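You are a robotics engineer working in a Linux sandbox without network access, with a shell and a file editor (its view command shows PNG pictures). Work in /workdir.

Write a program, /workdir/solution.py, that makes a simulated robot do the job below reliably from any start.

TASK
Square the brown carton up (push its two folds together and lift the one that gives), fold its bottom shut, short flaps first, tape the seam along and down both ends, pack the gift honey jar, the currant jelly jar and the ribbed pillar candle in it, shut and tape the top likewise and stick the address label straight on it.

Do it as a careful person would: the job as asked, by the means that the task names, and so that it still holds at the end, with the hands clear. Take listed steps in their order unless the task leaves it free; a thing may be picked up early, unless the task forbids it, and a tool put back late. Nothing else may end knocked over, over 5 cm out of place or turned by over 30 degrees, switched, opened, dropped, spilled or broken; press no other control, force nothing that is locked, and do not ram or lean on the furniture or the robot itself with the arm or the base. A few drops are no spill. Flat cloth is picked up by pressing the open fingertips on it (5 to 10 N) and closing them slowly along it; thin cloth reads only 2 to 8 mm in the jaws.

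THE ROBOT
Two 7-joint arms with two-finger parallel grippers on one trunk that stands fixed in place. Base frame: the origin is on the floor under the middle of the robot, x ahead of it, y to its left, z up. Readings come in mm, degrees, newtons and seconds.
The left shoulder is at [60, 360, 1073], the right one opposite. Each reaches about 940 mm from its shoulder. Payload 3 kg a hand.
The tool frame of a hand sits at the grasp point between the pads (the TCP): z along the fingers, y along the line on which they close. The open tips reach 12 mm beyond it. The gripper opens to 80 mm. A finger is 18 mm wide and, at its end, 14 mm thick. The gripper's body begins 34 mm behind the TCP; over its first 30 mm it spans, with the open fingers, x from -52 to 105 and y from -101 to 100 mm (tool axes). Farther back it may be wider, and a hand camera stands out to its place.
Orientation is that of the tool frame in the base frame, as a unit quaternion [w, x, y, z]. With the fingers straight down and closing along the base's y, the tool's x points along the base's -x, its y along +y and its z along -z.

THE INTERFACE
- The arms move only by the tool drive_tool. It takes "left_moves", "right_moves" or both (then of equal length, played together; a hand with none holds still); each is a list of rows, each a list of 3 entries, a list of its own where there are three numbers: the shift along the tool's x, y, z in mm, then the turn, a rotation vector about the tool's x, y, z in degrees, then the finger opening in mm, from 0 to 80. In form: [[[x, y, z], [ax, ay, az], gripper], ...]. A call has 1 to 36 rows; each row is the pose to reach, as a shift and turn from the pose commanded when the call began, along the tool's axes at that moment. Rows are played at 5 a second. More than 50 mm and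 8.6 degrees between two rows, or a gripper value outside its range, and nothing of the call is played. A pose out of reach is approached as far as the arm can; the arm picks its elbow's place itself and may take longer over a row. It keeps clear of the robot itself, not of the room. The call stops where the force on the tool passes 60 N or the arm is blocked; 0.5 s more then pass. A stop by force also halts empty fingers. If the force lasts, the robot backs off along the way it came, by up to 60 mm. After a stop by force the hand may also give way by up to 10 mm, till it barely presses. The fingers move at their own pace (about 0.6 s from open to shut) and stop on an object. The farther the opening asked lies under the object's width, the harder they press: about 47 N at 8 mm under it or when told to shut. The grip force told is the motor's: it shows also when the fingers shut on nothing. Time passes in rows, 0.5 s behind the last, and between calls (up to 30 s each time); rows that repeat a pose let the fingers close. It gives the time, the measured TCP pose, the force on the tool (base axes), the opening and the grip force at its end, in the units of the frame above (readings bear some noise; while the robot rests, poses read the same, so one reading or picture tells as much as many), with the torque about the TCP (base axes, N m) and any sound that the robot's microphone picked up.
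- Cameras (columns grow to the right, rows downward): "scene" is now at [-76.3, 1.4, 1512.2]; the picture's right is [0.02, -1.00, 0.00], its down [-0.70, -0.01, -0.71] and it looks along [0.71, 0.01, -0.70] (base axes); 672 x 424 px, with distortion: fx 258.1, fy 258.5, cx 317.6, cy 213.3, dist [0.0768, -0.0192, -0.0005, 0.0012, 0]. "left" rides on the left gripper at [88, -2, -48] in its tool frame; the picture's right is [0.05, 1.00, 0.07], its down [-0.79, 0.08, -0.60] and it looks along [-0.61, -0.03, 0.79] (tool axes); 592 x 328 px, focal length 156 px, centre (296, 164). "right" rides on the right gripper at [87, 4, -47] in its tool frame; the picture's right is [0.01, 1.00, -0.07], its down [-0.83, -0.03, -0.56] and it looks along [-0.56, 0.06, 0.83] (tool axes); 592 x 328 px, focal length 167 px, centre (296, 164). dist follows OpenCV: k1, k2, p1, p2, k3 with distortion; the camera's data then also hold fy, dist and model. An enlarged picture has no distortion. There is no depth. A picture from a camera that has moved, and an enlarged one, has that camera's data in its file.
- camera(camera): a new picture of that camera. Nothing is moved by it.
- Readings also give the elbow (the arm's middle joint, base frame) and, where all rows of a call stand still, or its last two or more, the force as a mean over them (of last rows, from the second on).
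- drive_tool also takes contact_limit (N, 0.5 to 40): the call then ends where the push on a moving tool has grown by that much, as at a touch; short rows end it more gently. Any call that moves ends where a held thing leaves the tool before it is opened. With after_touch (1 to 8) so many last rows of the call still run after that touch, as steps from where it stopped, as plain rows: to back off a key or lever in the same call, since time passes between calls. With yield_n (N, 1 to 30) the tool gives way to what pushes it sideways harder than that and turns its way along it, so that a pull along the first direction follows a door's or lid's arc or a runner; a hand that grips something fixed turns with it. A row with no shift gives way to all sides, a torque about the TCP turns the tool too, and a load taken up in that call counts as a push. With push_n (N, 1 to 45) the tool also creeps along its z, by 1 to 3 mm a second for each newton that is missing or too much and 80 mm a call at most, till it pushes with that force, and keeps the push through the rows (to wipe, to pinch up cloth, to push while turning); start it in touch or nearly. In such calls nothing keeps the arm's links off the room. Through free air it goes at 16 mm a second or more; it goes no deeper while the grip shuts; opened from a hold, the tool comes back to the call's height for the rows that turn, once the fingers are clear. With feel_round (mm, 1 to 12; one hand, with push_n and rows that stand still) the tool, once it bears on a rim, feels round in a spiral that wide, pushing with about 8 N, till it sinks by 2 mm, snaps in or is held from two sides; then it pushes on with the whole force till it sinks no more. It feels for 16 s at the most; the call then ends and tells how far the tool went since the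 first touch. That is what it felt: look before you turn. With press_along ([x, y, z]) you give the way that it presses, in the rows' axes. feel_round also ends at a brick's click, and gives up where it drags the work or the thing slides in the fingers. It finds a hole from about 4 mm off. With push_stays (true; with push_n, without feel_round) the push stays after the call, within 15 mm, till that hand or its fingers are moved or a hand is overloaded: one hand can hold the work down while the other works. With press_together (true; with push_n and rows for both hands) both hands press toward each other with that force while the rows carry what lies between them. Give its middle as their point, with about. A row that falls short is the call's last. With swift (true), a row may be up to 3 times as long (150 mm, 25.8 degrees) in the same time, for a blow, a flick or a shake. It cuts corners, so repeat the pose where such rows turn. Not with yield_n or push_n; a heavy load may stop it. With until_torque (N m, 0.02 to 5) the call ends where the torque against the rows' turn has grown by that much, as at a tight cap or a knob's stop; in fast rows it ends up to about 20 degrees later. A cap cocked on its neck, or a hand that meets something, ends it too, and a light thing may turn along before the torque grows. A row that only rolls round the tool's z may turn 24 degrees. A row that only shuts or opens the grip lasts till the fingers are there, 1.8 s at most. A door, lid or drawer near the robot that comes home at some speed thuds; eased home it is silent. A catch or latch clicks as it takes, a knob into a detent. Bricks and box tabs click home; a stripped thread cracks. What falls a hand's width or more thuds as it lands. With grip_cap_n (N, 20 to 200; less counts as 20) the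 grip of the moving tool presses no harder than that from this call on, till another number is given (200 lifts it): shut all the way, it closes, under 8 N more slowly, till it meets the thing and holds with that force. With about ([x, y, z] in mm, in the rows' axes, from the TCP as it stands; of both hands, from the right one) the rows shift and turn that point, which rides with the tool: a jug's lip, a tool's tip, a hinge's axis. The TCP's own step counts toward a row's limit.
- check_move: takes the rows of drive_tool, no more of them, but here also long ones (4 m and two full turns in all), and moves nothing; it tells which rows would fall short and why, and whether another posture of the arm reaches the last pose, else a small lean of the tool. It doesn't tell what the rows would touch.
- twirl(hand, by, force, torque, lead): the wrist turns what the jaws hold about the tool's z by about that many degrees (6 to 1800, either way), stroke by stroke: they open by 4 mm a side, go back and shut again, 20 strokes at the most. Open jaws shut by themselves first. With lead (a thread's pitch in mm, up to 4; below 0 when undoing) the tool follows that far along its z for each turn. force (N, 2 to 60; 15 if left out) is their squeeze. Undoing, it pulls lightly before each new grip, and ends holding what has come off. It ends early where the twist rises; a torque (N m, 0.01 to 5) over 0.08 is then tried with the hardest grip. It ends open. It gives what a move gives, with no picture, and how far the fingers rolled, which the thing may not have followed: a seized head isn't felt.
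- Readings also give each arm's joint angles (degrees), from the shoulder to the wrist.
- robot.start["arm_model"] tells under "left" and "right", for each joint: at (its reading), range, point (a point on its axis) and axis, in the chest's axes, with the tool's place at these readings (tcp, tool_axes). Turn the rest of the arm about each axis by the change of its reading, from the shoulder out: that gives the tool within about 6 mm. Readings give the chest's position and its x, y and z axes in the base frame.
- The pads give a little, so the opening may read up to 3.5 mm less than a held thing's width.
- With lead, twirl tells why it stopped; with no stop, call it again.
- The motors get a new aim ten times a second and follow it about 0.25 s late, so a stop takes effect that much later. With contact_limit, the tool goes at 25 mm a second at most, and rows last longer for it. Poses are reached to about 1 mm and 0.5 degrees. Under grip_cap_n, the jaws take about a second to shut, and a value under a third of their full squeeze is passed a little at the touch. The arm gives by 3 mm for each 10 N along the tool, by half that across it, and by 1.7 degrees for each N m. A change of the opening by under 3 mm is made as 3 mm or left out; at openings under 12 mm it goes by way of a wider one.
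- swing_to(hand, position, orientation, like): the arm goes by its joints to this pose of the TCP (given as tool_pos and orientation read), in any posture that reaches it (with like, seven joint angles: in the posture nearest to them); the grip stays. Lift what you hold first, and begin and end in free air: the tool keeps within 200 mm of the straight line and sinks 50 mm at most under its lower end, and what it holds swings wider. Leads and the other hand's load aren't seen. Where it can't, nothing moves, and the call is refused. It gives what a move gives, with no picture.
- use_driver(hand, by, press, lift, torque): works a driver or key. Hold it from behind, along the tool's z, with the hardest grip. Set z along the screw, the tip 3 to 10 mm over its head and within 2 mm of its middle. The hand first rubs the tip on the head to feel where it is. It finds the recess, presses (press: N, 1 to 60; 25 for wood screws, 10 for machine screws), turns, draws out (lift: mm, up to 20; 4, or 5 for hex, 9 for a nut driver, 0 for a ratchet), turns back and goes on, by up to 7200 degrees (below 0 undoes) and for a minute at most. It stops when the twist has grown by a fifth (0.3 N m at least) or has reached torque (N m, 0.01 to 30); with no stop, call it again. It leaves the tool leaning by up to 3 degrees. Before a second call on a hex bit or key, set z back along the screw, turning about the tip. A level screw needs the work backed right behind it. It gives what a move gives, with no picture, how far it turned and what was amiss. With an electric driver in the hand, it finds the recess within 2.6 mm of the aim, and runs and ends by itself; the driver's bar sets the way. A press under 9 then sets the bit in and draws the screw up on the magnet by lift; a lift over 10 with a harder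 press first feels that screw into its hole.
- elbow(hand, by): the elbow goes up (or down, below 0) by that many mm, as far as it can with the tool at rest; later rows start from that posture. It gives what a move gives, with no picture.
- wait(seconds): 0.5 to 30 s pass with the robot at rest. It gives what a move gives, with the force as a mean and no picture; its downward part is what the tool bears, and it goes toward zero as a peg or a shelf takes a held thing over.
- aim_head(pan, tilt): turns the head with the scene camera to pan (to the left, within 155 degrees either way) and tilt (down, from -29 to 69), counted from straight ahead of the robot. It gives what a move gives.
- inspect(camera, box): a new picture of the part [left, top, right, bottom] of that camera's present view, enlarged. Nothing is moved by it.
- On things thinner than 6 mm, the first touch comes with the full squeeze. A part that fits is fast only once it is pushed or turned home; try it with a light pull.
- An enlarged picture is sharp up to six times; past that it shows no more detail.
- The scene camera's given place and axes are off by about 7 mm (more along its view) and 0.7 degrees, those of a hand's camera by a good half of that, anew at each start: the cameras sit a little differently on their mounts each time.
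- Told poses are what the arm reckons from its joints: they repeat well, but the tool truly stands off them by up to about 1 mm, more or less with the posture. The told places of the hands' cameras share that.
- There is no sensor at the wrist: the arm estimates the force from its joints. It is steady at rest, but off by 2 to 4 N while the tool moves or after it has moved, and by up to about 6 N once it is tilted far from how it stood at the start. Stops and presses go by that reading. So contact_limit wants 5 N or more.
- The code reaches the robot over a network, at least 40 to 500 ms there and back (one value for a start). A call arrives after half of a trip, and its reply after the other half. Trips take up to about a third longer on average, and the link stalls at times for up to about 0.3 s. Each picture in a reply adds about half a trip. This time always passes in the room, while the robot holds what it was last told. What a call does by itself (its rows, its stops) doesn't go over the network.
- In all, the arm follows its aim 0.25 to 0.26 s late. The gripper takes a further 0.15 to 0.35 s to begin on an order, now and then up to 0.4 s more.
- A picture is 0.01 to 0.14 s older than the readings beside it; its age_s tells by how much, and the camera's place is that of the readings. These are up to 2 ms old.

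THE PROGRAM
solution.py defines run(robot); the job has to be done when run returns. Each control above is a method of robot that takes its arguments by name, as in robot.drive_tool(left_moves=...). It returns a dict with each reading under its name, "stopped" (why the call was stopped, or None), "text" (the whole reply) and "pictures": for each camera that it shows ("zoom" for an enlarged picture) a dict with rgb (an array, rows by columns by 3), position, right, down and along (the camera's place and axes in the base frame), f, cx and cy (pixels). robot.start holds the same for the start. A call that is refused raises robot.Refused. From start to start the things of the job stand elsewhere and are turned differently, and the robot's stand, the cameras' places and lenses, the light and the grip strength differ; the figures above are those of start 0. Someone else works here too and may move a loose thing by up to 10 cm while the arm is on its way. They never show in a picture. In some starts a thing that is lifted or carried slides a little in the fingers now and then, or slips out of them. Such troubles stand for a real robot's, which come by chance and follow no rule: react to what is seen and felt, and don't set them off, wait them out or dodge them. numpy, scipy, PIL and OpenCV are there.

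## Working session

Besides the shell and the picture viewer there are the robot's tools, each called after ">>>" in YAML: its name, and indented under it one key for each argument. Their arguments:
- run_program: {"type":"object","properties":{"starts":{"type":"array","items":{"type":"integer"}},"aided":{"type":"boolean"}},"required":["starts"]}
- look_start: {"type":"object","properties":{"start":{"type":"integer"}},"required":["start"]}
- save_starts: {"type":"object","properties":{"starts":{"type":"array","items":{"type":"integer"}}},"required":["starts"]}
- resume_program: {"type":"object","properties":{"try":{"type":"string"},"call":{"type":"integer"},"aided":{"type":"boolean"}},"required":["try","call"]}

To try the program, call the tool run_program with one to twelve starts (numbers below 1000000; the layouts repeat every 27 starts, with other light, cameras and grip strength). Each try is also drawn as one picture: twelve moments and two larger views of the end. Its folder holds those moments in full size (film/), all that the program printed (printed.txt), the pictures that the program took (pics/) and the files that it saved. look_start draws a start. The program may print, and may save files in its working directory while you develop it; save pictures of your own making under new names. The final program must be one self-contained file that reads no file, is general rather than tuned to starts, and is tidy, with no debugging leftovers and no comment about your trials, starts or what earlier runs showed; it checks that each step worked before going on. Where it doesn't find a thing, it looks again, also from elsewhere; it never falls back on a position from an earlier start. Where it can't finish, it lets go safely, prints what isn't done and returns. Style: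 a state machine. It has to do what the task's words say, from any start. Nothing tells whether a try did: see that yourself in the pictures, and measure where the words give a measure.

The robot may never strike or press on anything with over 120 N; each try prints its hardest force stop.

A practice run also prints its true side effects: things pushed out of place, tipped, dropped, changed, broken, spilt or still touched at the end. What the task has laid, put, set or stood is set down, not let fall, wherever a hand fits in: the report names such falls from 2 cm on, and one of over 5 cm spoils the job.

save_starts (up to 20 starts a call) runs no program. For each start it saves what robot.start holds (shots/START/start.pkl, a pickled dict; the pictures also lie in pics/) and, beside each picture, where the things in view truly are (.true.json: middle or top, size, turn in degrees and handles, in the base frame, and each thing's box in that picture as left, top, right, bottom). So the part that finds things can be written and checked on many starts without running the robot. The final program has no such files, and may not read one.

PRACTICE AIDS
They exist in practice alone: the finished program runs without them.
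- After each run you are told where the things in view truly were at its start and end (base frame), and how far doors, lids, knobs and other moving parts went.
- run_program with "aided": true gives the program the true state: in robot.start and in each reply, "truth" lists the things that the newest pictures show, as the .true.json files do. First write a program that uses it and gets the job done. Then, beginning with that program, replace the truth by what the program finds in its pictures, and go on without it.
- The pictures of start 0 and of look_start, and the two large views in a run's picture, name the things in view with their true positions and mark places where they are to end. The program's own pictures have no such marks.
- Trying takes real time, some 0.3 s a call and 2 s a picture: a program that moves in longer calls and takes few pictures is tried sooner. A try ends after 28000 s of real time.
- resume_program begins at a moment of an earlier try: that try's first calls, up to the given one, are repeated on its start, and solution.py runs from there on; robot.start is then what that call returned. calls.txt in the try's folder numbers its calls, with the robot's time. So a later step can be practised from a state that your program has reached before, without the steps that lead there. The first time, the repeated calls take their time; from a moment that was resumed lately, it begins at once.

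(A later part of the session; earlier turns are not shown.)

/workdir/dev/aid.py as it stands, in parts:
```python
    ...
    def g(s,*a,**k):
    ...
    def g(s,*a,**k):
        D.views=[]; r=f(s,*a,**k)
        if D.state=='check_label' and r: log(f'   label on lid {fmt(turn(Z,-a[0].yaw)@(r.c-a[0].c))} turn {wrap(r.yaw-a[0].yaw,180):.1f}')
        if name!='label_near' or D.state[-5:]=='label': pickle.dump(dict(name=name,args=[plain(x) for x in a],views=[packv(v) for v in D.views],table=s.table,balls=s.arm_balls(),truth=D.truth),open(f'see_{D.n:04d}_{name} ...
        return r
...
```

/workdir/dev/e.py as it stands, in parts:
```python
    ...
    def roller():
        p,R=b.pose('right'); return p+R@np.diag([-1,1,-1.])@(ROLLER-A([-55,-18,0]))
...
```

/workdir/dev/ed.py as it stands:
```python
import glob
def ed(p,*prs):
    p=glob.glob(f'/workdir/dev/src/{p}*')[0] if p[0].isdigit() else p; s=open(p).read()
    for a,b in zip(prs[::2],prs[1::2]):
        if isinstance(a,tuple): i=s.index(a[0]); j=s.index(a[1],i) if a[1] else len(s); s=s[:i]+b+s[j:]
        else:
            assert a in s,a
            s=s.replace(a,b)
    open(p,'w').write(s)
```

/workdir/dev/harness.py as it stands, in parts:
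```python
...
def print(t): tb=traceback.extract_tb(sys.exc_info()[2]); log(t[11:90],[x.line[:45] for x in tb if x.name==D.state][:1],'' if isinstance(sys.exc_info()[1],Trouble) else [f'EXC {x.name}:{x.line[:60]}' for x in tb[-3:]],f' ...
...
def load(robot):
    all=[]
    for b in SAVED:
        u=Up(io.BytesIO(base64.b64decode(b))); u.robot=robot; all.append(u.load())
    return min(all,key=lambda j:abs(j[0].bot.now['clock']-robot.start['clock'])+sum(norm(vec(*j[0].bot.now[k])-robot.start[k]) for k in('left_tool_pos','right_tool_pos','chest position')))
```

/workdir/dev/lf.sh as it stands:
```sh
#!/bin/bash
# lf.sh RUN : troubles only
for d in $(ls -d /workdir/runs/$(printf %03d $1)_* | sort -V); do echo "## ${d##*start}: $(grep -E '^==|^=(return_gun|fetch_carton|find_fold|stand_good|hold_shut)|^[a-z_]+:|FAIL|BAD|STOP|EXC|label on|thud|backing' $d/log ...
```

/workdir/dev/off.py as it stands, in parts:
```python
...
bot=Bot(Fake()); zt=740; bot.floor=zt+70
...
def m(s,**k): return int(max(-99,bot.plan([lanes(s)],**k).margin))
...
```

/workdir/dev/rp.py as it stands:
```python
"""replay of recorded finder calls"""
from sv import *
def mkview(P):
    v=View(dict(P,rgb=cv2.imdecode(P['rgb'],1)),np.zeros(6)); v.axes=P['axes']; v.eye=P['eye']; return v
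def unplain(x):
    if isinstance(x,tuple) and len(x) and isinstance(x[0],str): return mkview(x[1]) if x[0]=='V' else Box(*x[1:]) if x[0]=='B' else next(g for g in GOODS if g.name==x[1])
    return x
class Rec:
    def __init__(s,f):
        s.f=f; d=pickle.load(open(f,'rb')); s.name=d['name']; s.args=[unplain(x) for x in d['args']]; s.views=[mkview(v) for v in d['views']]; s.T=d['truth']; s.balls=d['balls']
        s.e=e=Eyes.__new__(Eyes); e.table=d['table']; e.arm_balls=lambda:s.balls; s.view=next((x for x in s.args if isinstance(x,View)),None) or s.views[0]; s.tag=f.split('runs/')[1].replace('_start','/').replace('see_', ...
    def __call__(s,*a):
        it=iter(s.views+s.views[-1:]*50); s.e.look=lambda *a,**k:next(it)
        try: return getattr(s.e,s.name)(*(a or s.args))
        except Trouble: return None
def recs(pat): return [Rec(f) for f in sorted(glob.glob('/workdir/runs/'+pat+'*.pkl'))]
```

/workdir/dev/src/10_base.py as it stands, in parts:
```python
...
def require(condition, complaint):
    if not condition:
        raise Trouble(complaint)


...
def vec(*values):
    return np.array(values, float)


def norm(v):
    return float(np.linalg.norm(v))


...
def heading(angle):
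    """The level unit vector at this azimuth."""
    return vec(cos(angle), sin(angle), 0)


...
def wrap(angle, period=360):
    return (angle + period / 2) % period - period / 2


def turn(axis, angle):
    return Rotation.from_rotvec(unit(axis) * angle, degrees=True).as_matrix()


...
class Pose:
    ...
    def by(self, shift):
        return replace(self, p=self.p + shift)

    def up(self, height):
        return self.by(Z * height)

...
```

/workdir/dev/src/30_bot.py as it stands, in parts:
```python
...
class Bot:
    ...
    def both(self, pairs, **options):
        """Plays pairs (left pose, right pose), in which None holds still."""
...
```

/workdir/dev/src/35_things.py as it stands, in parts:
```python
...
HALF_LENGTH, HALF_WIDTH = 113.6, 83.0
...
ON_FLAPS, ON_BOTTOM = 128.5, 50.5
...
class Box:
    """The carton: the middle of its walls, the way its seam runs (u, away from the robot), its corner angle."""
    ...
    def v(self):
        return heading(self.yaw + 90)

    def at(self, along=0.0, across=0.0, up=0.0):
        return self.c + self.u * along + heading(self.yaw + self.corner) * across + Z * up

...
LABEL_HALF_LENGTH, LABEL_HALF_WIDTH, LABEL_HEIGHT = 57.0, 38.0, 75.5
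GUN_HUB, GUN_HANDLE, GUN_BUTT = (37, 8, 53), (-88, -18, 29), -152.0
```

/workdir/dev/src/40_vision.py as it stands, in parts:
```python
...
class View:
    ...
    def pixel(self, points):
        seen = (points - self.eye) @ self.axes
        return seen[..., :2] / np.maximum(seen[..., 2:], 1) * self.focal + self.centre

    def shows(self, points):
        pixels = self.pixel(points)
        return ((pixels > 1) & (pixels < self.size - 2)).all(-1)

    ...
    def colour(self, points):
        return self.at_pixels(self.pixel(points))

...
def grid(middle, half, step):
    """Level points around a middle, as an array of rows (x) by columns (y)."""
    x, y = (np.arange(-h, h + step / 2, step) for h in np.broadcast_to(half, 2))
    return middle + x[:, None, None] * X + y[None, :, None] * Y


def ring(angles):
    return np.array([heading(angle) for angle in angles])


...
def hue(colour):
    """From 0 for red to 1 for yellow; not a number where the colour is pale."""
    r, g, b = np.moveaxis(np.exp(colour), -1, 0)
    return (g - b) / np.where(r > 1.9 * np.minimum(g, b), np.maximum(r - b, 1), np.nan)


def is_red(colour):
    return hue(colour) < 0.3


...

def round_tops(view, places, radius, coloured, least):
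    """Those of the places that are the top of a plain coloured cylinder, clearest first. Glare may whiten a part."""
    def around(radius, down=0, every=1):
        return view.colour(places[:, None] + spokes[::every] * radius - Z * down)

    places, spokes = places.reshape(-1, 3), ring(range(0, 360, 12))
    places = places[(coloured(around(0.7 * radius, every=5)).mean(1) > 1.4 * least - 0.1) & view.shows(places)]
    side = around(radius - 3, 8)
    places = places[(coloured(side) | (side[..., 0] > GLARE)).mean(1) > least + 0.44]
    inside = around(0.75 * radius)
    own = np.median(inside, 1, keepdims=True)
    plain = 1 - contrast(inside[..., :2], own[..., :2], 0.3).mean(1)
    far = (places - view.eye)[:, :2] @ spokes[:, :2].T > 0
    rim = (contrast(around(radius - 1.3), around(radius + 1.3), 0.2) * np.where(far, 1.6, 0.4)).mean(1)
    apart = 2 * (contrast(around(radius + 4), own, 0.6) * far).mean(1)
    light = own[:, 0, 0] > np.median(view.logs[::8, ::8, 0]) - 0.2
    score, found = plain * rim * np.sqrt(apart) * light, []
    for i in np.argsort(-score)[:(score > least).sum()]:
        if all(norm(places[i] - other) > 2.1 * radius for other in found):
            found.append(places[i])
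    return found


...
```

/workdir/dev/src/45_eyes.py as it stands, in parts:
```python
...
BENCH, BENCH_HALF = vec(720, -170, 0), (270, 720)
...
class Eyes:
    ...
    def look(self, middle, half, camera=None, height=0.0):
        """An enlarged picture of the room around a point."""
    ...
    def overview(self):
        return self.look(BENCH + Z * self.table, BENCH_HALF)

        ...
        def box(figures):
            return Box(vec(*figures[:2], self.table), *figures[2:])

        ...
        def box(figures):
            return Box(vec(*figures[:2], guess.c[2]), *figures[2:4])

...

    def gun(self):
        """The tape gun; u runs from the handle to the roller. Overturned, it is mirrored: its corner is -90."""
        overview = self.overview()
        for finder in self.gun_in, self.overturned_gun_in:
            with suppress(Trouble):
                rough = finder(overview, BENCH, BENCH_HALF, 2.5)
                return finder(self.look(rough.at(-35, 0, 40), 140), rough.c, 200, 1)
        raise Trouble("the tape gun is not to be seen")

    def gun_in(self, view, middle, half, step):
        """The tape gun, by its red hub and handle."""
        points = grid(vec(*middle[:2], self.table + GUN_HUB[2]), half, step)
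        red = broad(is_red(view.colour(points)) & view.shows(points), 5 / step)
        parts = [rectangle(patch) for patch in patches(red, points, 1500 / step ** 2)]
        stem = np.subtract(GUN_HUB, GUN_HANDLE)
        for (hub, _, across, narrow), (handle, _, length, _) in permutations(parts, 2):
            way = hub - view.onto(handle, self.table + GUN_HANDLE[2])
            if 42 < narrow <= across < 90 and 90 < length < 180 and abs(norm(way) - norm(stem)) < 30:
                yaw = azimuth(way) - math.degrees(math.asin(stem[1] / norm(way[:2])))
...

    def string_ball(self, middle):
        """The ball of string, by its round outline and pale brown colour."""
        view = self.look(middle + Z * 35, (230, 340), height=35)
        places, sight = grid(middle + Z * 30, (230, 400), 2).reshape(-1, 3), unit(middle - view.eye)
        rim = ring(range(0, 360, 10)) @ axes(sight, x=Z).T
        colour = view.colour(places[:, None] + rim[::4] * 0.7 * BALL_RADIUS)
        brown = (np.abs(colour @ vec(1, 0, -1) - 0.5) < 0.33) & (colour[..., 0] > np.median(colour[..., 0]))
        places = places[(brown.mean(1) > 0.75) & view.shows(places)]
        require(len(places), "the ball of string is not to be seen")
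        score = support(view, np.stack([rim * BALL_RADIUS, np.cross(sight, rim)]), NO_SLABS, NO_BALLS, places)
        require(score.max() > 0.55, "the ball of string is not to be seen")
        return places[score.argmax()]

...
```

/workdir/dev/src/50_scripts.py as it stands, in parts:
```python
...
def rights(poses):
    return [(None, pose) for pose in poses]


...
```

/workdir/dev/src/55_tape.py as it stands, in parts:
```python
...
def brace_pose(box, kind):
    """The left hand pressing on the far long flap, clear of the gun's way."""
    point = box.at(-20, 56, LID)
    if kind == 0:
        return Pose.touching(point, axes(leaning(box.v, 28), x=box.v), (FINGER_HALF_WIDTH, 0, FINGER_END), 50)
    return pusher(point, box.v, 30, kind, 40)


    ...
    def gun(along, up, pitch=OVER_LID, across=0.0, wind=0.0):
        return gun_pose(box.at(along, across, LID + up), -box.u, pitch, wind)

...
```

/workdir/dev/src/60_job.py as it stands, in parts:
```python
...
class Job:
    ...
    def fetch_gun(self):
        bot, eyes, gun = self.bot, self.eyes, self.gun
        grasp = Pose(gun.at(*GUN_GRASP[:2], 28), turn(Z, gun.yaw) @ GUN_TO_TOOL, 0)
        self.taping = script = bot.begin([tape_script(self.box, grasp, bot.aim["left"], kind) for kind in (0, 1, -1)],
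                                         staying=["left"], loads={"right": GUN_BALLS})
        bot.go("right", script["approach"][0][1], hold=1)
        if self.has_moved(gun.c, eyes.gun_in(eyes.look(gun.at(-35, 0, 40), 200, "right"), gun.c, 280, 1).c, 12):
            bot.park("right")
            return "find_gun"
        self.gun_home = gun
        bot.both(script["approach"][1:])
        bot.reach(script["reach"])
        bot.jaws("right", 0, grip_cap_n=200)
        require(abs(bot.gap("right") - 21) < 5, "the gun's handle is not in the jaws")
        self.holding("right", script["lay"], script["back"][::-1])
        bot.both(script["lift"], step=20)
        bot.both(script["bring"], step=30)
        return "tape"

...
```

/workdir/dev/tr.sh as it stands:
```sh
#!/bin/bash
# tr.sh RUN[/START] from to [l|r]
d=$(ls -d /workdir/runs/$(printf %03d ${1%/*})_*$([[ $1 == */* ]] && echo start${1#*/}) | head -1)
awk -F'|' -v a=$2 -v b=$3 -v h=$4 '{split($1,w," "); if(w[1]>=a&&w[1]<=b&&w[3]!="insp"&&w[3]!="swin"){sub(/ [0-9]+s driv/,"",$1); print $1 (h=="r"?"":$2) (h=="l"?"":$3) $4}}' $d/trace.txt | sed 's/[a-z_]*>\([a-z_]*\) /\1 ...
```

```bash
cd /workdir/dev; ./lf.sh 109 | cut -c1-700
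```

```text
## 137:  label on lid -2,0,0 turn -0.1 == end @588 t=1224 
## 165:  [342] turn_over:13 r 537,-239,905 F-3,-3,1 g3 STOP row 4 (right hand): the force on the tool passed its limit at 64 N (the re turn_over: stopped in row 4 (right hand): the force on the tool passed its limi ['bot.both(script["set down"], step=3, hold=2, '] [372] turn_over:13 r 538,-241,905 F-2,-3,-1 g3 STOP row 4 (right hand): the force on the tool passed its limit at 67 N (the re turn_over: stopped in row 4 (right hand): the force on the tool passed its limi ['bot.both(script["set down"], step=3, hold=2, '] turn_over: the arms cannot reach the work ['script = bot.begin(scripts)'] @387 == end @390 t=781 
## 174:  [345] carry:16 r 610,133,906 F-1,2,0 g0 STOP row 4 (right hand): the held thing left the tool; the commanded pose is no pack: stopped in row 4 (right hand): the held thing left the tool; the commande ['self.carry(good, place, scripts)'] @345 [402] carry:15 r 658,75,819 F-1,3,-1 g37 STOP row 3 (right hand): the held thing left the tool; the commanded pose is no pack: stopped in row 3 (right hand): the held thing left the tool; the commande ['self.carry(good, place, scripts)'] @402 good hon [658.0, 75.0, 782.0]0 FAIL label on lid 2,-1,0 turn -0.4 == end @660 t=1323 
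## 180:  label on lid -2,-0,0 turn -0.2 == end @539 t=1189 
## 189:  label on lid 12,4,0 turn 0.7 == end @573 t=1210 
## 190:  label on lid -4,-0,0 turn -0.3 == end @601 t=1401 
## 193:  label on lid -3,-2,0 turn 0.1 == end @685 t=1410 
## 194:  label on lid -4,-1,0 turn -0.5 == end @585 t=1226 
## 195:  label on lid 7,-1,0 turn -0.4 == end @667 t=1518 
## 196:  good jel [604.0, 149.0, 783.0]0 FAIL pack: the jelly jar is not in the jaws ['self.carry(good, place, scripts)'] @394 [486] fetch_gun:16 r 620,-376,1008 F-2,-0,-0 g0 heard: thud STOP row 27 (right hand): the held thing left the tool; the commande fetch_gun: stopped in row 27 (right hand): the held thing left the tool; the co ['bot.both(script["bring"], step=30)'] @486 gun ? FAIL gun ? FAIL find_gun: the tape gun is not to be seen ['self.gun = gun = self.eyes.seek("right", self'] @496 gun ? FAIL gun ? FAIL find_gun: the tape gun is not to be seen ['self.gun = gun = self.eyes.seek("right", self'] @503 gun ? FAIL gun ? FAIL find_gun: the tape gun is not to be seen ['self.gun = gun = se
## 202:  [377] spread:13 r 650,-276,853 F3,-1,2 g60 STOP row 8 (right hand): the force on the tool passed its limit at 60 N (the re spread: stopped in row 8 (right hand): the force on the tool passed its limit a ['bot.both(script["anchor"], step=15, hold=2)'] @ label on lid 10,1,0 turn 0.2 == end @680 t=1426 
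## 206:  [494] fetch_gun:15 r 793,-518,880 F-0,-2,2 g0 STOP row 7 (right hand): the held thing left the tool; the commanded pose is no fetch_gun: stopped in row 7 (right hand): the held thing left the tool; the com ['bot.both(script["lift"], step=20)'] @494 =return_gun@501 label on lid 1,1,0 turn 0.1 == end @637 t=1399 
```

```bash
cd /workdir/dev && ./tr.sh 109/196 480 488 r | cut -c1-150; ./tr.sh 109/206 490 496 r | cut -c1-150; for d in ../runs/{090,094,104,108,109}_start*; do awk -v f=$(basename $d) '/fetch_gun lift|fetch_gun bring|tape back|tape lay|tape +\|/{n=split($0,a,"|"); split(a[3],b," "); printf "%s ", b[5]} END{print f}' $d/trace.txt; done | sed 's/g//g' | sort -t/ -k2 -n | head -16
```

```text
480 fetch_gun approach r* 693,-628,927 F0,0,0 T-0.2,0,0 g63.9/0 
482 fetch_gun approach r* 692,-629,822 F-1,0,0 T0,-0.2,-0.1 g63.9/0 
483 reach reach r* 692,-629,777 F1,0,1 T-0.1,0.1,0.1 g63.9/0 
484 jaws r* 693,-629,776 F0,0,0 T0.1,0.1,0.1 g22.0/64 
485 fetch_gun lift r* 692,-629,926 F0,0,-5 T-0.2,0.2,-0.1 g22.0/63 
486 fetch_gun bring r* 620,-376,1008 F-2,0,0 T0,0.1,0.1 g0/45 heard: thud stopped in row 27 (right hand): the held thing left the tool; the commanded 
487 1207s wait goes_well r 620,-376,1008 F-2,0,0 T0,0.1,0.1 g0/45 
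488 back_off>goes_well>jaws r* 619,-376,1008 F-2,0,0 T0,0.1,0.1 g15.9/0 
491 fetch_gun approach r* 792,-517,811 F-1,-2,0 T0.2,-0.2,0 g64.0/0 
492 reach reach r* 792,-517,765 F0,-2,2 T0.3,-0.1,-0.1 g64.0/0 
493 jaws r* 792,-517,765 F-1,-2,0 T0.4,-0.1,-0.1 g21.8/68 
494 fetch_gun lift r* 793,-518,880 F0,-2,2 T0.2,0,-0.3 g0/51 stopped in row 7 (right hand): the held thing left the tool; the commanded pose is now th
495 1087s wait goes_well r 793,-518,880 F0,-2,2 T0.2,0,-0.3 g0/52 
496 back_off>goes_well>jaws r* 793,-517,880 F0,-2,2 T0.2,0,-0.3 g16.0/0 
090_start58
094_start84
104_start137
108_start174
108_start180
0/21 22.0/26 0/20 108_start178
22.0/21 22.0/21 22.0/21 22.0/21 22.0/21 22.0/21 22.0/21 22.0/21 22.0/21 22.0/21 104_start115
21.9/22 21.9/22 21.9/22 21.9/22 21.9/22 21.9/22 21.9/22 21.9/22 21.9/22 21.9/22 21.9/22 21.9/22 109_start180
22.1/22 22.1/22 22.1/22 22.1/22 22.1/22 22.1/22 22.1/22 22.1/22 22.1/22 22.1/22 109_start174
22.1/23 22.1/23 22.1/23 22.1/23 22.1/23 22.1/23 22.1/23 22.1/22 22.1/23 22.1/23 104_start108
22.0/24 22.0/24 22.0/24 22.0/24 22.0/24 22.0/24 22.0/24 22.0/24 22.0/24 22.0/24 104_start109
22.1/24 22.1/24 22.1/24 22.1/24 22.1/24 22.1/24 22.1/24 22.1/24 22.1/24 22.1/24 109_start189
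22.0/25 22.0/24 22.0/25 22.0/24 22.0/24 22.0/24 22.0/24 22.0/25 22.0/24 22.0/25 109_start202
22.0/27 22.0/26 22.0/27 22.0/27 22.0/27 22.0/27 22.0/27 22.0/27 22.0/27 22.0/27 094_start98
22.0/27 22.0/27 22.0/27 22.0/27 22.0/27 22.0/27 22.0/27 22.0/27 22.0/27 22.0/27 094_start92
21.8/29 21.8/29 21.8/29 21.8/28 21.8/29 21.8/29 21.8/29 21.8/28 21.8/29 21.8/29 104_start125
```

```bash
cd /workdir/dev && ./tr.sh 109/165 328 378 | cut -c1-150 | grep -v "back_off\|swing"; grep -n "def flip_script" -A36 src/50_scripts.py; python mont.py -c 2 -w 700 ../runs/109_start196/film/11*.png ../runs/109_start165/film/{09,10,11}*.png
```

```text
331 turn_over approach l* 700,-64,939 F-2,-2,1 T0.4,0,0 g50.3/0 r* 604,7,782 F-2,-2,-1 T0,-0.1,0.7 g31.4/0 
332 poke_in brace l* 700,-64,933 F-2,0,5 T0.2,0.1,-0.1 g50/0 r 604,7,782 F-2,-2,-1 T0,-0.1,0.7 g31.4/0 
333 turn_over>poke_in>bear l* 700,-64,933 F-5,1,15 T0.3,0.2,-0.1 g50/0 r 604,7,782 F-2,-2,-1 T0,-0.1,0.7 g31.4/0 
334 turn_over>poke_in>bear l* 700,-64,933 F-7,2,23 T0.4,0.4,-0.1 g50/0 r 604,7,782 F-2,-2,-1 T0,-0.1,0.7 g31.4/0 
335 turn_over>poke_in>bear l* 700,-64,933 F-8,2,26 T0.4,0.5,-0.1 g50/0 r 604,8,782 F-2,-2,-1 T0,-0.1,0.7 g31.4/0 
336 turn_over>gives_way reach l 700,-62,933 F-6,3,25 T0.5,0.5,-0.1 g50/0 r* 627,-3,783 F-10,1,2 T-0.3,0,0.3 g31.4/0 
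337 jaws l 701,-62,933 F-6,4,26 T0.5,0.4,-0.1 g50/0 r* 628,-8,781 F-12,-7,1 T-0.2,0.2,0.5 g3.0/29 
338 turn_over clear l* 740,142,1063 F0,-1,-1 T-0.1,0,-0.1 g50.3/0 r 632,-8,782 F-1,-2,0 T-0.1,0.2,0.6 g3.0/28 
339 turn_over roll l 740,142,1063 F-1,-1,0 T0,-0.1,-0.1 g50.3/0 r* 561,-259,945 F-2,-4,-2 T-0.2,0.1,0.7 g3.0/29 
340 turn_over roll l 740,142,1063 F0,-1,0 T0,-0.1,-0.1 g50.3/0 r* 566,-248,957 F-2,-2,-2 T-0.2,0.2,0.7 g3.0/29 
341 turn_over lower l 738,142,1064 F-1,-1,0 T0,-0.1,-0.1 g50.3/0 r* 538,-240,910 F-34,-4,32 T-0.4,-0.8,0.8 g3.0/29 
342 turn_over set down l 740,142,1064 F1,-1,0 T0.1,0.1,-0.2 g50.3/0 r* 537,-239,905 F-3,-3,1 T-0.1,0.1,0.9 g3.0/29 stops so far: 1, the hardest at 64 
343 668s wait goes_well l 740,142,1063 F1,-2,-1 T0.1,0.1,-0.2 g50.3/0 r 536,-240,905 F-2,-3,-1 T-0.1,0.1,0.8 g3.0/29 
347 oes_well>put_back>touch l 740,142,1063 F0,-2,-2 T0,0,-0.1 g50.3/0 r* 632,-10,793 F-2,-2,-2 T-0.1,-0.1,0.6 g3.0/29 stops so far: 1, the hardest at 
348 goes_well>put_back>jaws l 740,142,1063 F0,-3,-2 T0,0,-0.1 g50.3/0 r* 631,-10,793 F-1,-1,0 T-0.1,0.3,0.6 g20.7/0 stops so far: 1, the hardest at 64
361 turn_over approach l* 720,-71,938 F0,-1,-2 T0.1,0.1,0 g50.3/0 r* 629,3,781 F-2,-2,-1 T-0.1,-0.1,0.9 g31.8/0 stops so far: 1, the hardest at 64 N
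362 poke_in brace l* 720,-72,933 F-3,-1,6 T0.3,0,0.1 g50.3/0 r 629,3,781 F-2,-2,-1 T-0.1,0,0.9 g31.8/0 stops so far: 1, the hardest at 64 N
363 turn_over>poke_in>bear l* 720,-71,933 F-5,0,16 T0.4,0.1,0 g50.3/0 r 629,3,781 F-2,-2,-1 T-0.1,0,0.9 g31.8/0 stops so far: 1, the hardest at 64 N
364 turn_over>poke_in>bear l* 721,-71,933 F-7,1,24 T0.5,0.2,0.1 g50.3/0 r 629,3,781 F-2,-2,-1 T-0.1,-0.1,0.9 g31.8/0 stops so far: 1, the hardest at 6
365 turn_over>poke_in>bear l* 721,-71,933 F-9,3,28 T0.5,0.2,0 g50.3/0 r 629,2,781 F-3,-2,-1 T-0.1,0,0.9 g31.8/0 stops so far: 1, the hardest at 64 N
366 turn_over>gives_way reach l 721,-71,933 F-8,3,27 T0.5,0.3,0 g50.3/0 r* 653,-10,782 F-10,1,1 T-0.3,0,0.6 g31.8/1 stops so far: 1, the hardest at 64
367 jaws l 721,-70,933 F-7,4,27 T0.5,0.2,0 g50.3/0 r* 654,-14,780 F-7,-2,-1 T-0.1,0.1,0.6 g3.0/32 stops so far: 1, the hardest at 64 N
368 turn_over clear l* 770,131,1062 F0,-1,-2 T-0.1,0.2,0 g50.3/0 r 657,-14,781 F-1,-2,-1 T0,0.1,0.5 g3.0/33 stops so far: 1, the hardest at 64 N
369 turn_over roll l 770,131,1062 F-1,-2,-1 T0.1,0.1,-0.1 g50.3/0 r* 564,-259,944 F-1,-4,-2 T-0.2,0.1,0.7 g3.0/33 stops so far: 1, the hardest at 64 N
370 turn_over roll l 770,131,1062 F-1,-1,0 T0.1,0.1,-0.1 g50.3/0 r* 567,-248,956 F-2,-3,-1 T-0.1,0.2,0.8 g3.0/33 stops so far: 1, the hardest at 64 N
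371 turn_over lower l 769,131,1064 F-2,0,-1 T0,0,-0.1 g50.3/0 r* 538,-242,910 F-35,-6,32 T-0.4,-0.7,0.9 g3.0/33 stops so far: 1, the hardest at 64 N
372 turn_over set down l 770,131,1063 F-1,-2,-1 T0.1,0.1,-0.1 g50.3/0 r* 538,-241,905 F-2,-3,-1 T-0.1,0.2,0.8 g3.0/33 stops so far: 2, the hardest at 
373 743s wait goes_well l 770,131,1062 F-1,-2,-1 T0.1,0.1,-0.1 g50.3/0 r 537,-240,905 F-2,-3,-1 T-0.1,0.2,0.8 g3.0/33 
377 oes_well>put_back>touch l 770,131,1062 F-1,-2,0 T0.2,0.1,0 g50.3/0 r* 654,-15,793 F0,-2,0 T-0.1,-0.1,0.8 g3.0/33 stops so far: 2, the hardest at 6
378 goes_well>put_back>jaws l 770,131,1062 F0,-2,0 T0.2,0.1,0 g50.3/0 r* 654,-15,793 F-2,-2,0 T-0.1,0.1,0.7 g20.7/0 stops so far: 2, the hardest at 67
235:def flip_script(box, goal, dips, kind):
236-    """The right hand pinches the near end of a long flap that the carton stands on, and rolls the carton over.
237-
238-    Its inner finger has to push the short flap beside it inward, so the left hand holds the carton down.
239-    """
240-    def facing(share):
241-        u, dip = heading(box.yaw + (goal.yaw - box.yaw) * share), np.interp(share, [0, 1], dips)
242-        return axes(u * cos(dip) - Z * sin(dip), x=Z) @ turn(Z, -180 * share)
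243-
244-    along, across, table = 8 - HALF_LENGTH, HALF_WIDTH - CARD / 2, box.c[2] - ON_FLAPS
245-    grasp = Pose(box.at(along, across, 42 - ON_FLAPS), facing(0), 0)
246-    end = Pose(goal.at(along, -across, ON_FLAPS - 42), facing(1), 0)
247-    corners = np.array([box.at(a * HALF_LENGTH, b * HALF_WIDTH, up) - grasp.p
248-                        for a in (-1, 1) for b in (-1, 1) for up in (-ON_FLAPS, LID)]) @ grasp.R
249-
250-    def rolled(share):
251-        around = corners @ facing(share).T
252-        p = box.c + (goal.c - box.c) * share - around.mean(0)
253-        p[2] = table + max(25 - around[:, 2].min(), np.interp(share, [0, 0.3], [65, 150]))
254-        return Pose(p, facing(share), 0)
255-
256-    brace, ready = brace_pose(box, kind).by(box.v * 12), grasp.by(box.v * 2).jaws(32)
257-    beside = brace.up(130).by(box.v * 200 - box.u * 60)
258-    return {"approach": [(beside, ready.by(Z * 100 - box.u * 50 - box.v * 130)), (None, ready.by(-box.u * 32)),
259-                         *lefts([brace.up(40), brace.up(6)])],
260-            "brace": lefts([brace.up(-3)]),
261-            "reach": rights([ready]),
262-            "ease off": [(None, ready.by(-box.u * 32)), (brace.up(15), None)],
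263-            "clear": lefts([brace.up(40), beside]),
264-            "roll": rights([rolled(share) for share in np.linspace(0, 1, 13)]),
265-            "lower": rights([end.up(25)]),
266-            "set down": rights([end]),
267-            "leave": rights([end.by(-goal.u * 36).jaws(24), end.by(Z * 150 - goal.u * 40).jaws(24)])}
268-
269-
270-def carry_script(hand, start, goal, spin, lift):
271-    """A hand takes a thing from above at start, lifts it, and carries it to goal, turning it by spin."""
/workdir/runs/109_start137 (1400, 874) ['11_1258s.png', '09_662s.png', '10_736s.png', '11_781s.png']
```

View /tmp/m.png

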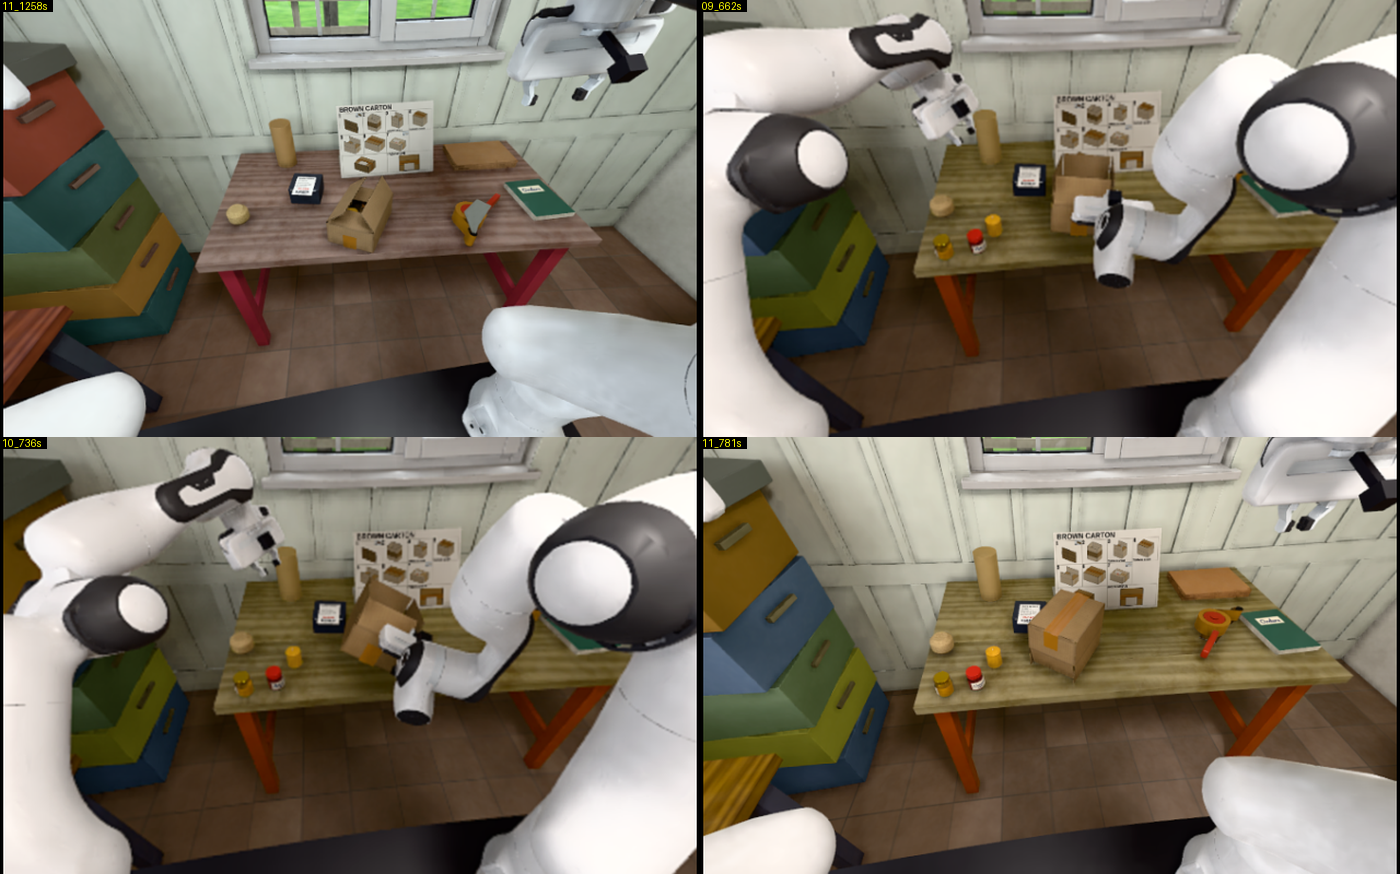

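```bash
cd /workdir/dev && cat > e1.py <<'EOF'
from ed import ed
ed('50', '''    brace, ready = brace_pose(box, kind).by(box.v * 12)''', '''    def tipped(angle):
        """The carton lands on its far edge and pivots in the jaws; it would wedge if that edge had to slide ahead."""
        arm = end.p - goal.at(HALF_LENGTH, -across, -ON_BOTTOM - 15)
        return end.by(turn(goal.v, angle) @ arm - arm)

    brace, ready = brace_pose(box, kind).by(box.v * 12)''',
'''            "lower": rights([end.up(25)]),
            "set down": rights([end]),
''', '''            "set down": rights([tipped(angle) for angle in (18, 12, 6, 0)]),
''')
ed('60', '''        bot.both(script["lower"], step=8, hold=2)
        bot.both(script["set down"], step=3, hold=2, contact_limit=18)
        self.held = None
''', '''        bot.both(script["set down"], step=5, hold=2, contact_limit=18)
        require(norm(bot.aim["right"].p - script["set down"][-1][1].p) < 15, "the carton does not come down level")
        self.held = None
''')
EOF
python e1.py; cat > tg2.py <<'EOF'
import rp
from sv import *
import cv2
def rect(v,g,z,table):
    x,y=np.meshgrid(np.arange(-170,170,.5),np.arange(90,-90,-.5))
    P=vec(*g.c[:2],table+z)+x[...,None]*g.u+y[...,None]*heading(g.yaw+g.corner)
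    im=np.uint8(np.clip((np.exp(v.colour(P))-10)*1.3,0,255)).copy()
    for k in range(-150,151,50):
        cv2.line(im,(340+2*k,0),(340+2*k,359),(0,255,255) if k else (255,255,255),1); cv2.line(im,(0,180+2*k),(679,180+2*k),(0,255,255) if k else (255,255,255),1)
    return im
ims=[]
r=rp.recs('108_start178/see_0285*_gun')[0]
ims.append(rect(r.views[1],Box(vec(794,-537,0),172.5,-90),58,r.e.table))
ims.append(rect(r.views[0],Box(vec(794,-537,0),172.5,-90),58,r.e.table))
for r in rp.recs('109_start196/see_049*_gun')[:2]: print(r.tag,len(r.views),r.T.get('red tape gun'))
r=rp.recs('109_start180/see_00*_gun')[0]; t=r.T['red tape gun']; print(t)
ims.append(rect(r.views[1],Box(vec(*t['centre']),t['yaw']),53,r.e.table))
r=rp.recs('109_start193/see_00*_gun')[0]; t=r.T['red tape gun']
ims.append(rect(r.views[1],Box(vec(*t['centre']),t['yaw']),53,r.e.table))
cv2.imwrite('/tmp/m.png',np.vstack([np.hstack(ims[i:i+2]) for i in range(0,len(ims),2)])[...,::-1])
EOF
python tg2.py
```

```text
109/196/0492_gun_ 1 None
109/196/0495_gun_ 2 {'name': 'red tape gun', 'centre': [651.0, -580.0, 776.0], 'size': [307.0, 125.0, 58.0], 'yaw': 128.0, 'tilt': 176, 'foot_top_z': [735.0, 816.0], 'handles': [[695.0, -664.0, 769.0]]}Traceback (most recent call last):
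  File "/workdir/dev/tg2.py", line 16, in <module>
    r=rp.recs('109_start180/see_00*_gun')[0]; t=r.T['red tape gun']; print(t)
                                                ~~~^^^^^^^^^^^^^^^^
KeyError: 'red tape gun'
```

View /tmp/m.png

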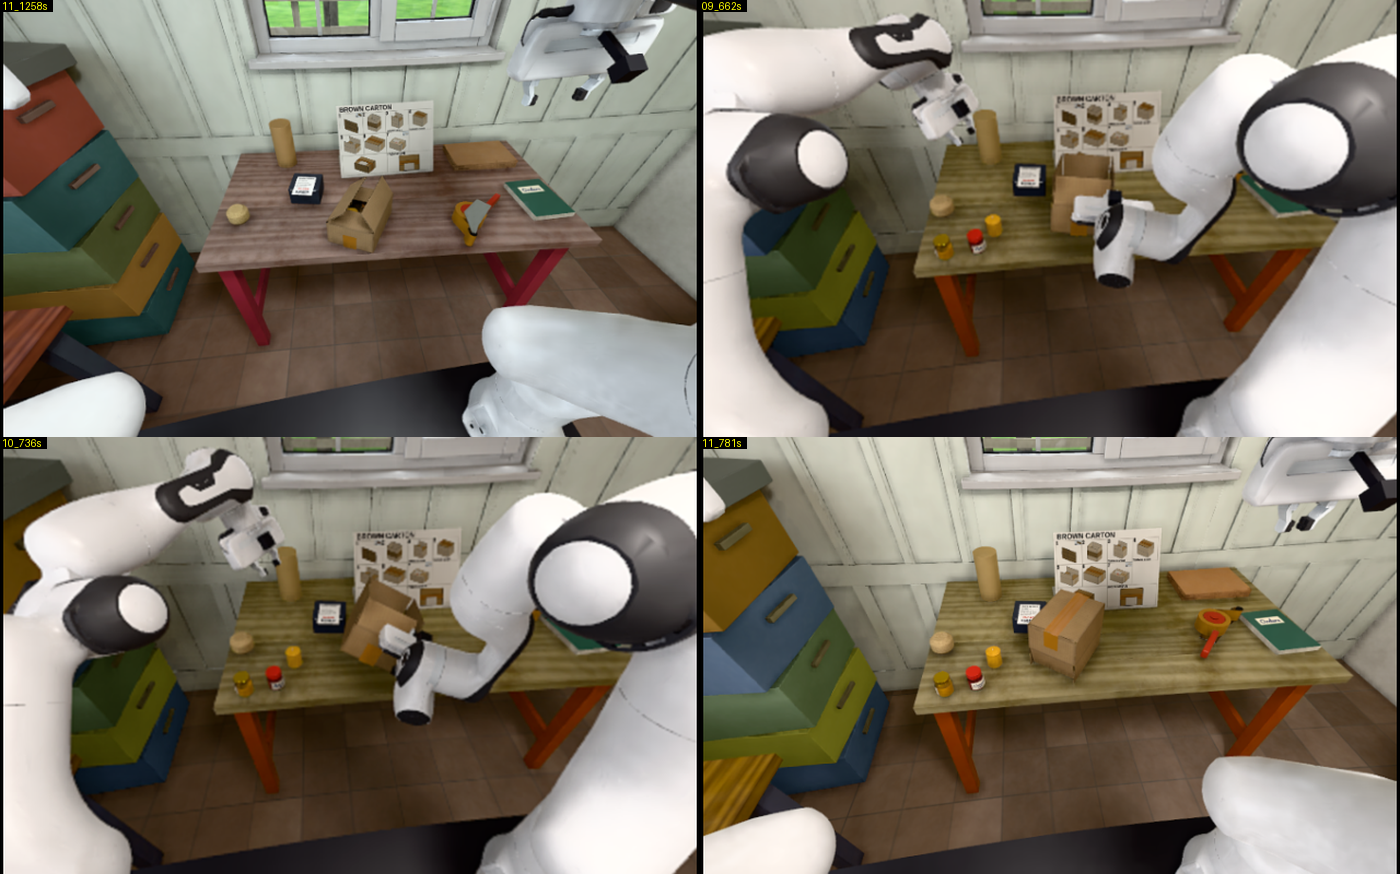

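```bash
cd /workdir/dev && python - <<'EOF'
import re
s=open('tg2.py').read()
s=s[:s.index('for r in rp.recs(')]+'''
R=[r for r in rp.recs('*/see_*_gun_') if 'red tape gun' in r.T]
print(len(R)); O=[r for r in R if r.T['red tape gun']['tilt']>20]
for r in O: t=r.T['red tape gun']; print(r.tag,len(r.views),t['centre'],t['yaw'],t['tilt'],round(r.e.table),r.view.eye[2].round())
N=[r for r in R if r.T['red tape gun']['tilt']<20]
for r in O[:1]+O[-1:]+N[-1:]+N[-9:-8]:
    t=r.T['red tape gun']; o=t['tilt']>90
    ims.append(rect(r.views[-1],Box(vec(*t['centre']),t['yaw'],-90 if o else 90),56 if o else 53,r.e.table))
cv2.imwrite('/tmp/m.png',np.vstack([np.hstack(ims[i:i+2]) for i in range(0,len(ims),2)])[...,::-1])
'''
open('tg2.py','w').write(s)
EOF
python tg2.py
```

```text
59
109/196/0495_gun_ 2 [651.0, -580.0, 776.0] 128.0 176 748 1195.0
```

View /tmp/m.png

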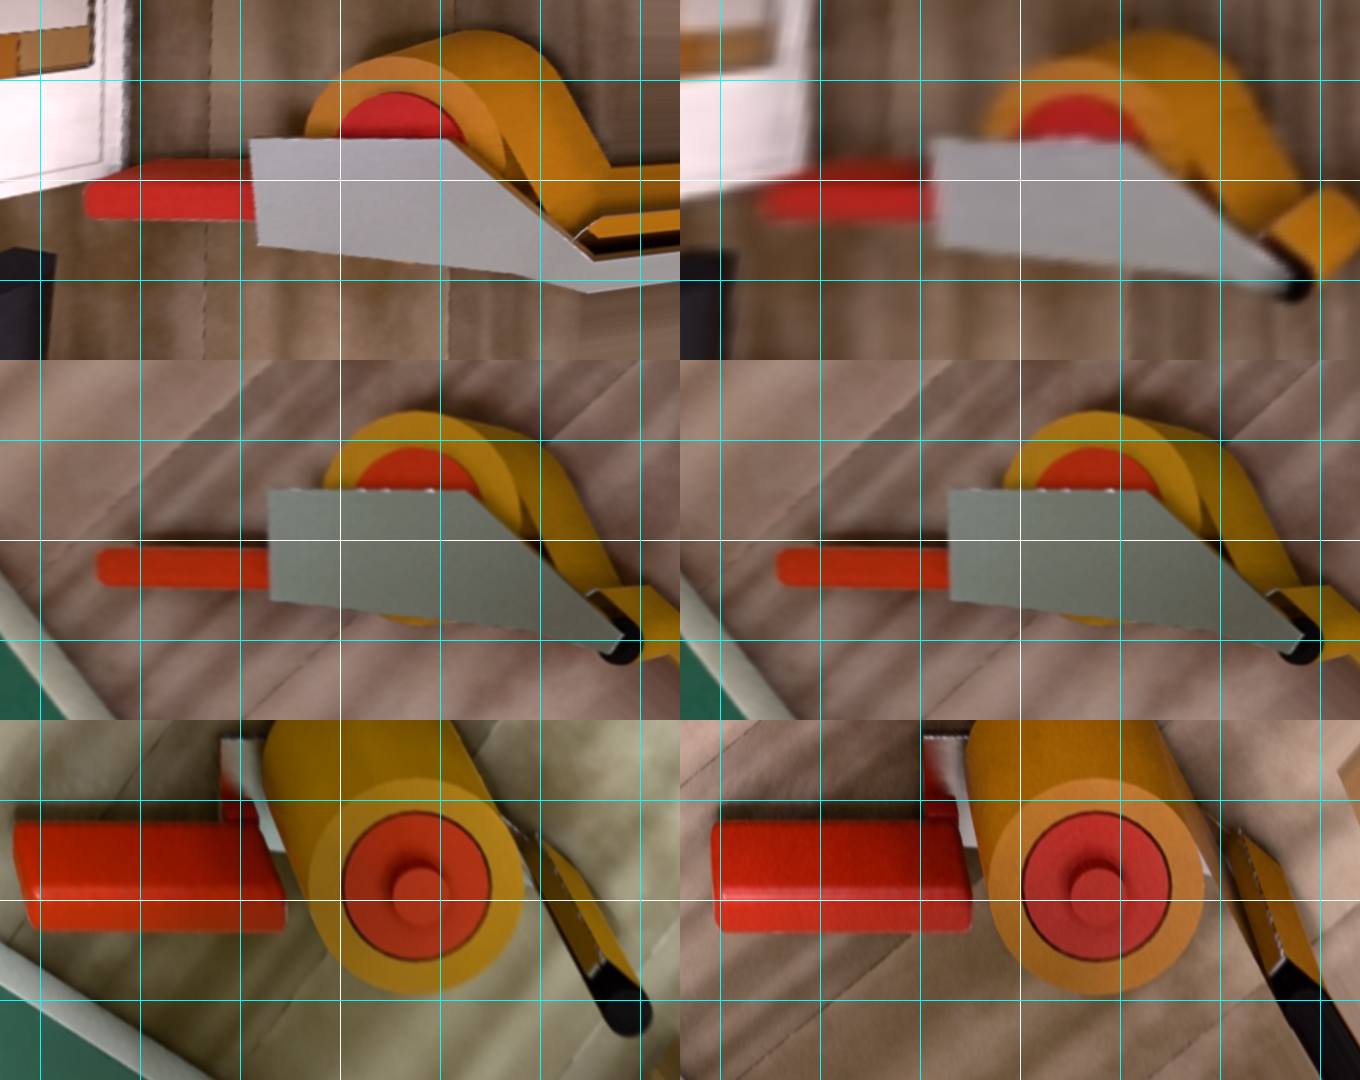

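```bash
cd /workdir/dev && cat sv.py | head -8; python - <<'EOF'
import rp,pickle,glob
from sv import *
out={}
for f in sorted(glob.glob('/workdir/runs/*/see_*_gun_*.pkl')):
    try: r=rp.Rec(f); g=r()
    except Exception as e: continue
    out[f]=g and (g.c,g.yaw,g.corner)
pickle.dump(out,open('gun_old.pkl','wb')); print(len(out),sum(v is None for v in out.values()),[f[14:] for f,v in out.items() if v and v[2]<0])
EOF
cat > e1.py <<'EOF'
from ed import ed
ed('45', ('    def gun(self):', '    def string_ball'), '''    def gun(self):
        """The tape gun; u runs from the handle to the roller. Overturned, it is mirrored: its corner is -90."""
        rough = self.gun_in(self.overview(), BENCH, BENCH_HALF)
        return self.gun_close(self.look(rough.at(-35, 0, 40), 140), rough)

    def gun_near(self, gun, camera):
        view = self.look(gun.at(-35, 0, 40), 200, camera)
        return self.gun_close(view, self.gun_in(view, gun.at(*GUN_RED), 180))

    def gun_in(self, view, middle, half):
        places = grid(vec(*middle[:2], self.table + GUN_RED[2]), half, 5).reshape(-1, 3)
        return match_gun(view, places[is_red(view.colour(places)) & view.shows(places)], range(0, 360, 6), (90, -90))

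    def gun_close(self, view, rough):
        places = grid(rough.at(*GUN_RED), 12, 0.8).reshape(-1, 3)
        return match_gun(view, places, rough.yaw + np.arange(-7, 7.1, 0.5), [rough.corner])

''')
ed('40', '''GLARE = ''', '''def is_orange(colour):
    return hue(colour) > 0.3


def is_pale(colour):
    return np.isnan(hue(colour))


GLARE = ''', '''def round_tops(''', '''def gun_marks(corner):
    """Points of the tape gun that show from above, in groups of one colour. Overturned, its plate hides a part."""
    up = corner > 0
    spokes = ring(range(0, 360, 20) if up else range(50, 131, 10))
    handle = product(np.linspace(GUN_BUTT + 6, -35 if up else -85, 4), (-25, -11), (16, 42) if up else (8, 32))
    plate = [] if up else [(is_pale, np.array(list(product((-28, 5, 30, 55), (20, -24), [57]))))]
    return [(is_red, GUN_HUB + 32 * spokes), (is_orange, GUN_HUB + 43 * spokes), (is_red, np.array([*handle])), *plate]


def match_gun(view, places, yaws, corners):
    """The gun that fits the colours of a picture best, when its point GUN_RED lies at one of the places."""
    def shares(gun):
        frame = np.array([gun.u, heading(gun.yaw + gun.corner), Z])
        for test, marks in gun_marks(gun.corner):
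            pixels = view.pixel(places[:, None] + (marks - GUN_RED) @ frame)
            yield ndimage.map_coordinates(masks[test], pixels.T[::-1], order=1).mean(0)

    require(len(places), "the tape gun is not to be seen")
    blur = 1.5 * view.focal / norm(places.mean(0) - view.eye)
    masks = {test: ndimage.gaussian_filter(np.float32(test(view.logs)), blur) for test in (is_red, is_orange, is_pale)}
    guns = [Box(np.zeros(3), wrap(yaw), corner) for yaw, corner in product(yaws, corners)]
    scores = np.array([np.prod(list(shares(gun)), 0) for gun in guns])
    require(scores.max() > 0.3, "the tape gun is not to be seen")
    best, place = np.unravel_index(scores.argmax(), scores.shape)
    return replace(guns[best], c=places[place] - guns[best].at(*GUN_RED))


def round_tops(''')
ed('35', 'GUN_HUB, GUN_HANDLE, GUN_BUTT = (37, 8, 53), (-88, -18, 29), -152.0', 'GUN_HUB, GUN_RED, GUN_HANDLE, GUN_BUTT = (37, 8, 53), (37, 35, 53), (-88, -18, 29), -152.0')
ed('60', '''eyes.gun_in(eyes.look(gun.at(-35, 0, 40), 200, "right"), gun.c, 280, 1).c''', '''eyes.gun_near(gun, "right").c''')
EOF
python e1.py; cat > tg3.py <<'EOF'
import rp,pickle,glob,time,sys,sv
from sv import *
old=pickle.load(open('gun_old.pkl','rb')); S=[]
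_rq=sv.require
def rq(c,m):
    f=sys._getframe(1)
    if 'scores' in f.f_locals:
        sc=f.f_locals['scores']; pl=f.f_locals['places']; b=sc.max(0); far=np.linalg.norm(pl-pl[b.argmax()],axis=1)>150
        S.append((sc.max(),b[far].max() if far.any() else 0))
    _rq(c,m)
sv.require=rq
rows=[];E=[];t0=time.time();n=0
for i,(f,o) in enumerate(old.items()):
    r=rp.Rec(f); t=r.T.get('red tape gun')
    if o and o[2]>0 and not t and i%int(sys.argv[1]): continue
    S.clear(); g=r(); n+=1
    if not(o and g) or g.corner<0 or o[2]<0: print(r.tag[:12],o and (o[0][:2].round(),round(o[1]),o[2]),g and (g.c[:2].round(),round(g.yaw),g.corner),np.round(S,2).tolist()); continue
    rows.append([*(turn(Z,-g.yaw)@(g.c-o[0]))[:2],wrap(g.yaw-o[1]),*S[0],S[1][0]])
    if t: E.append([*(turn(Z,-g.yaw)@(g.c-t['centre']))[:2],wrap(g.yaw-t['yaw']),*(turn(Z,-g.yaw)@(o[0]-t['centre']))[:2],wrap(o[1]-t['yaw'])])
np.set_printoptions(precision=2)
for A in(np.array(rows),np.array(E)): print(len(A),A.mean(0),A.std(0),A.min(0),A.max(0),sep='\n')
print((time.time()-t0)/n)
EOF
python tg3.py 8
```

```text
"""offline eyes on survey.pkl"""
from off import *
import off,os
class SBot:
    def __init__(s,f):
        s.S=S=pickle.load(open(f,'rb')); n=int(f.split('start')[-1].split('/')[0]); s.n=n; s.T=S['truth']
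        s.now={'pictures':{k:S['scene'] for k in('scene','left','right')}}; s.arms=bot.arms; s.mode=None
    def joints(s,h): return vec(-15,-34,0,117,0,97,-15)
791 21 ['084_start4/see_0287_gun_.pkl', '084_start4/see_0289_gun_.pkl', '084_start4/see_0293_gun_.pkl', '084_start4/see_0295_gun_.pkl', '084_start4/see_0299_gun_.pkl', '084_start4/see_0301_gun_.pkl', '087_start12/see_0261_gun_.pkl', '087_start12/see_0267_gun_.pkl', '088_start2/see_0045_gun_.pkl', '088_start4/see_0045_gun_.pkl', '088_start4/see_0057_gun_.pkl', '088_start8/see_0046_gun_.pkl']Traceback (most recent call last):
  File "/workdir/dev/tg3.py", line 18, in <module>
    rows.append([*(turn(Z,-g.yaw)@(g.c-o[0]))[:2],wrap(g.yaw-o[1]),*S[0],S[1][0]])
                                                                    ~^^^
IndexError: list index out of range
```

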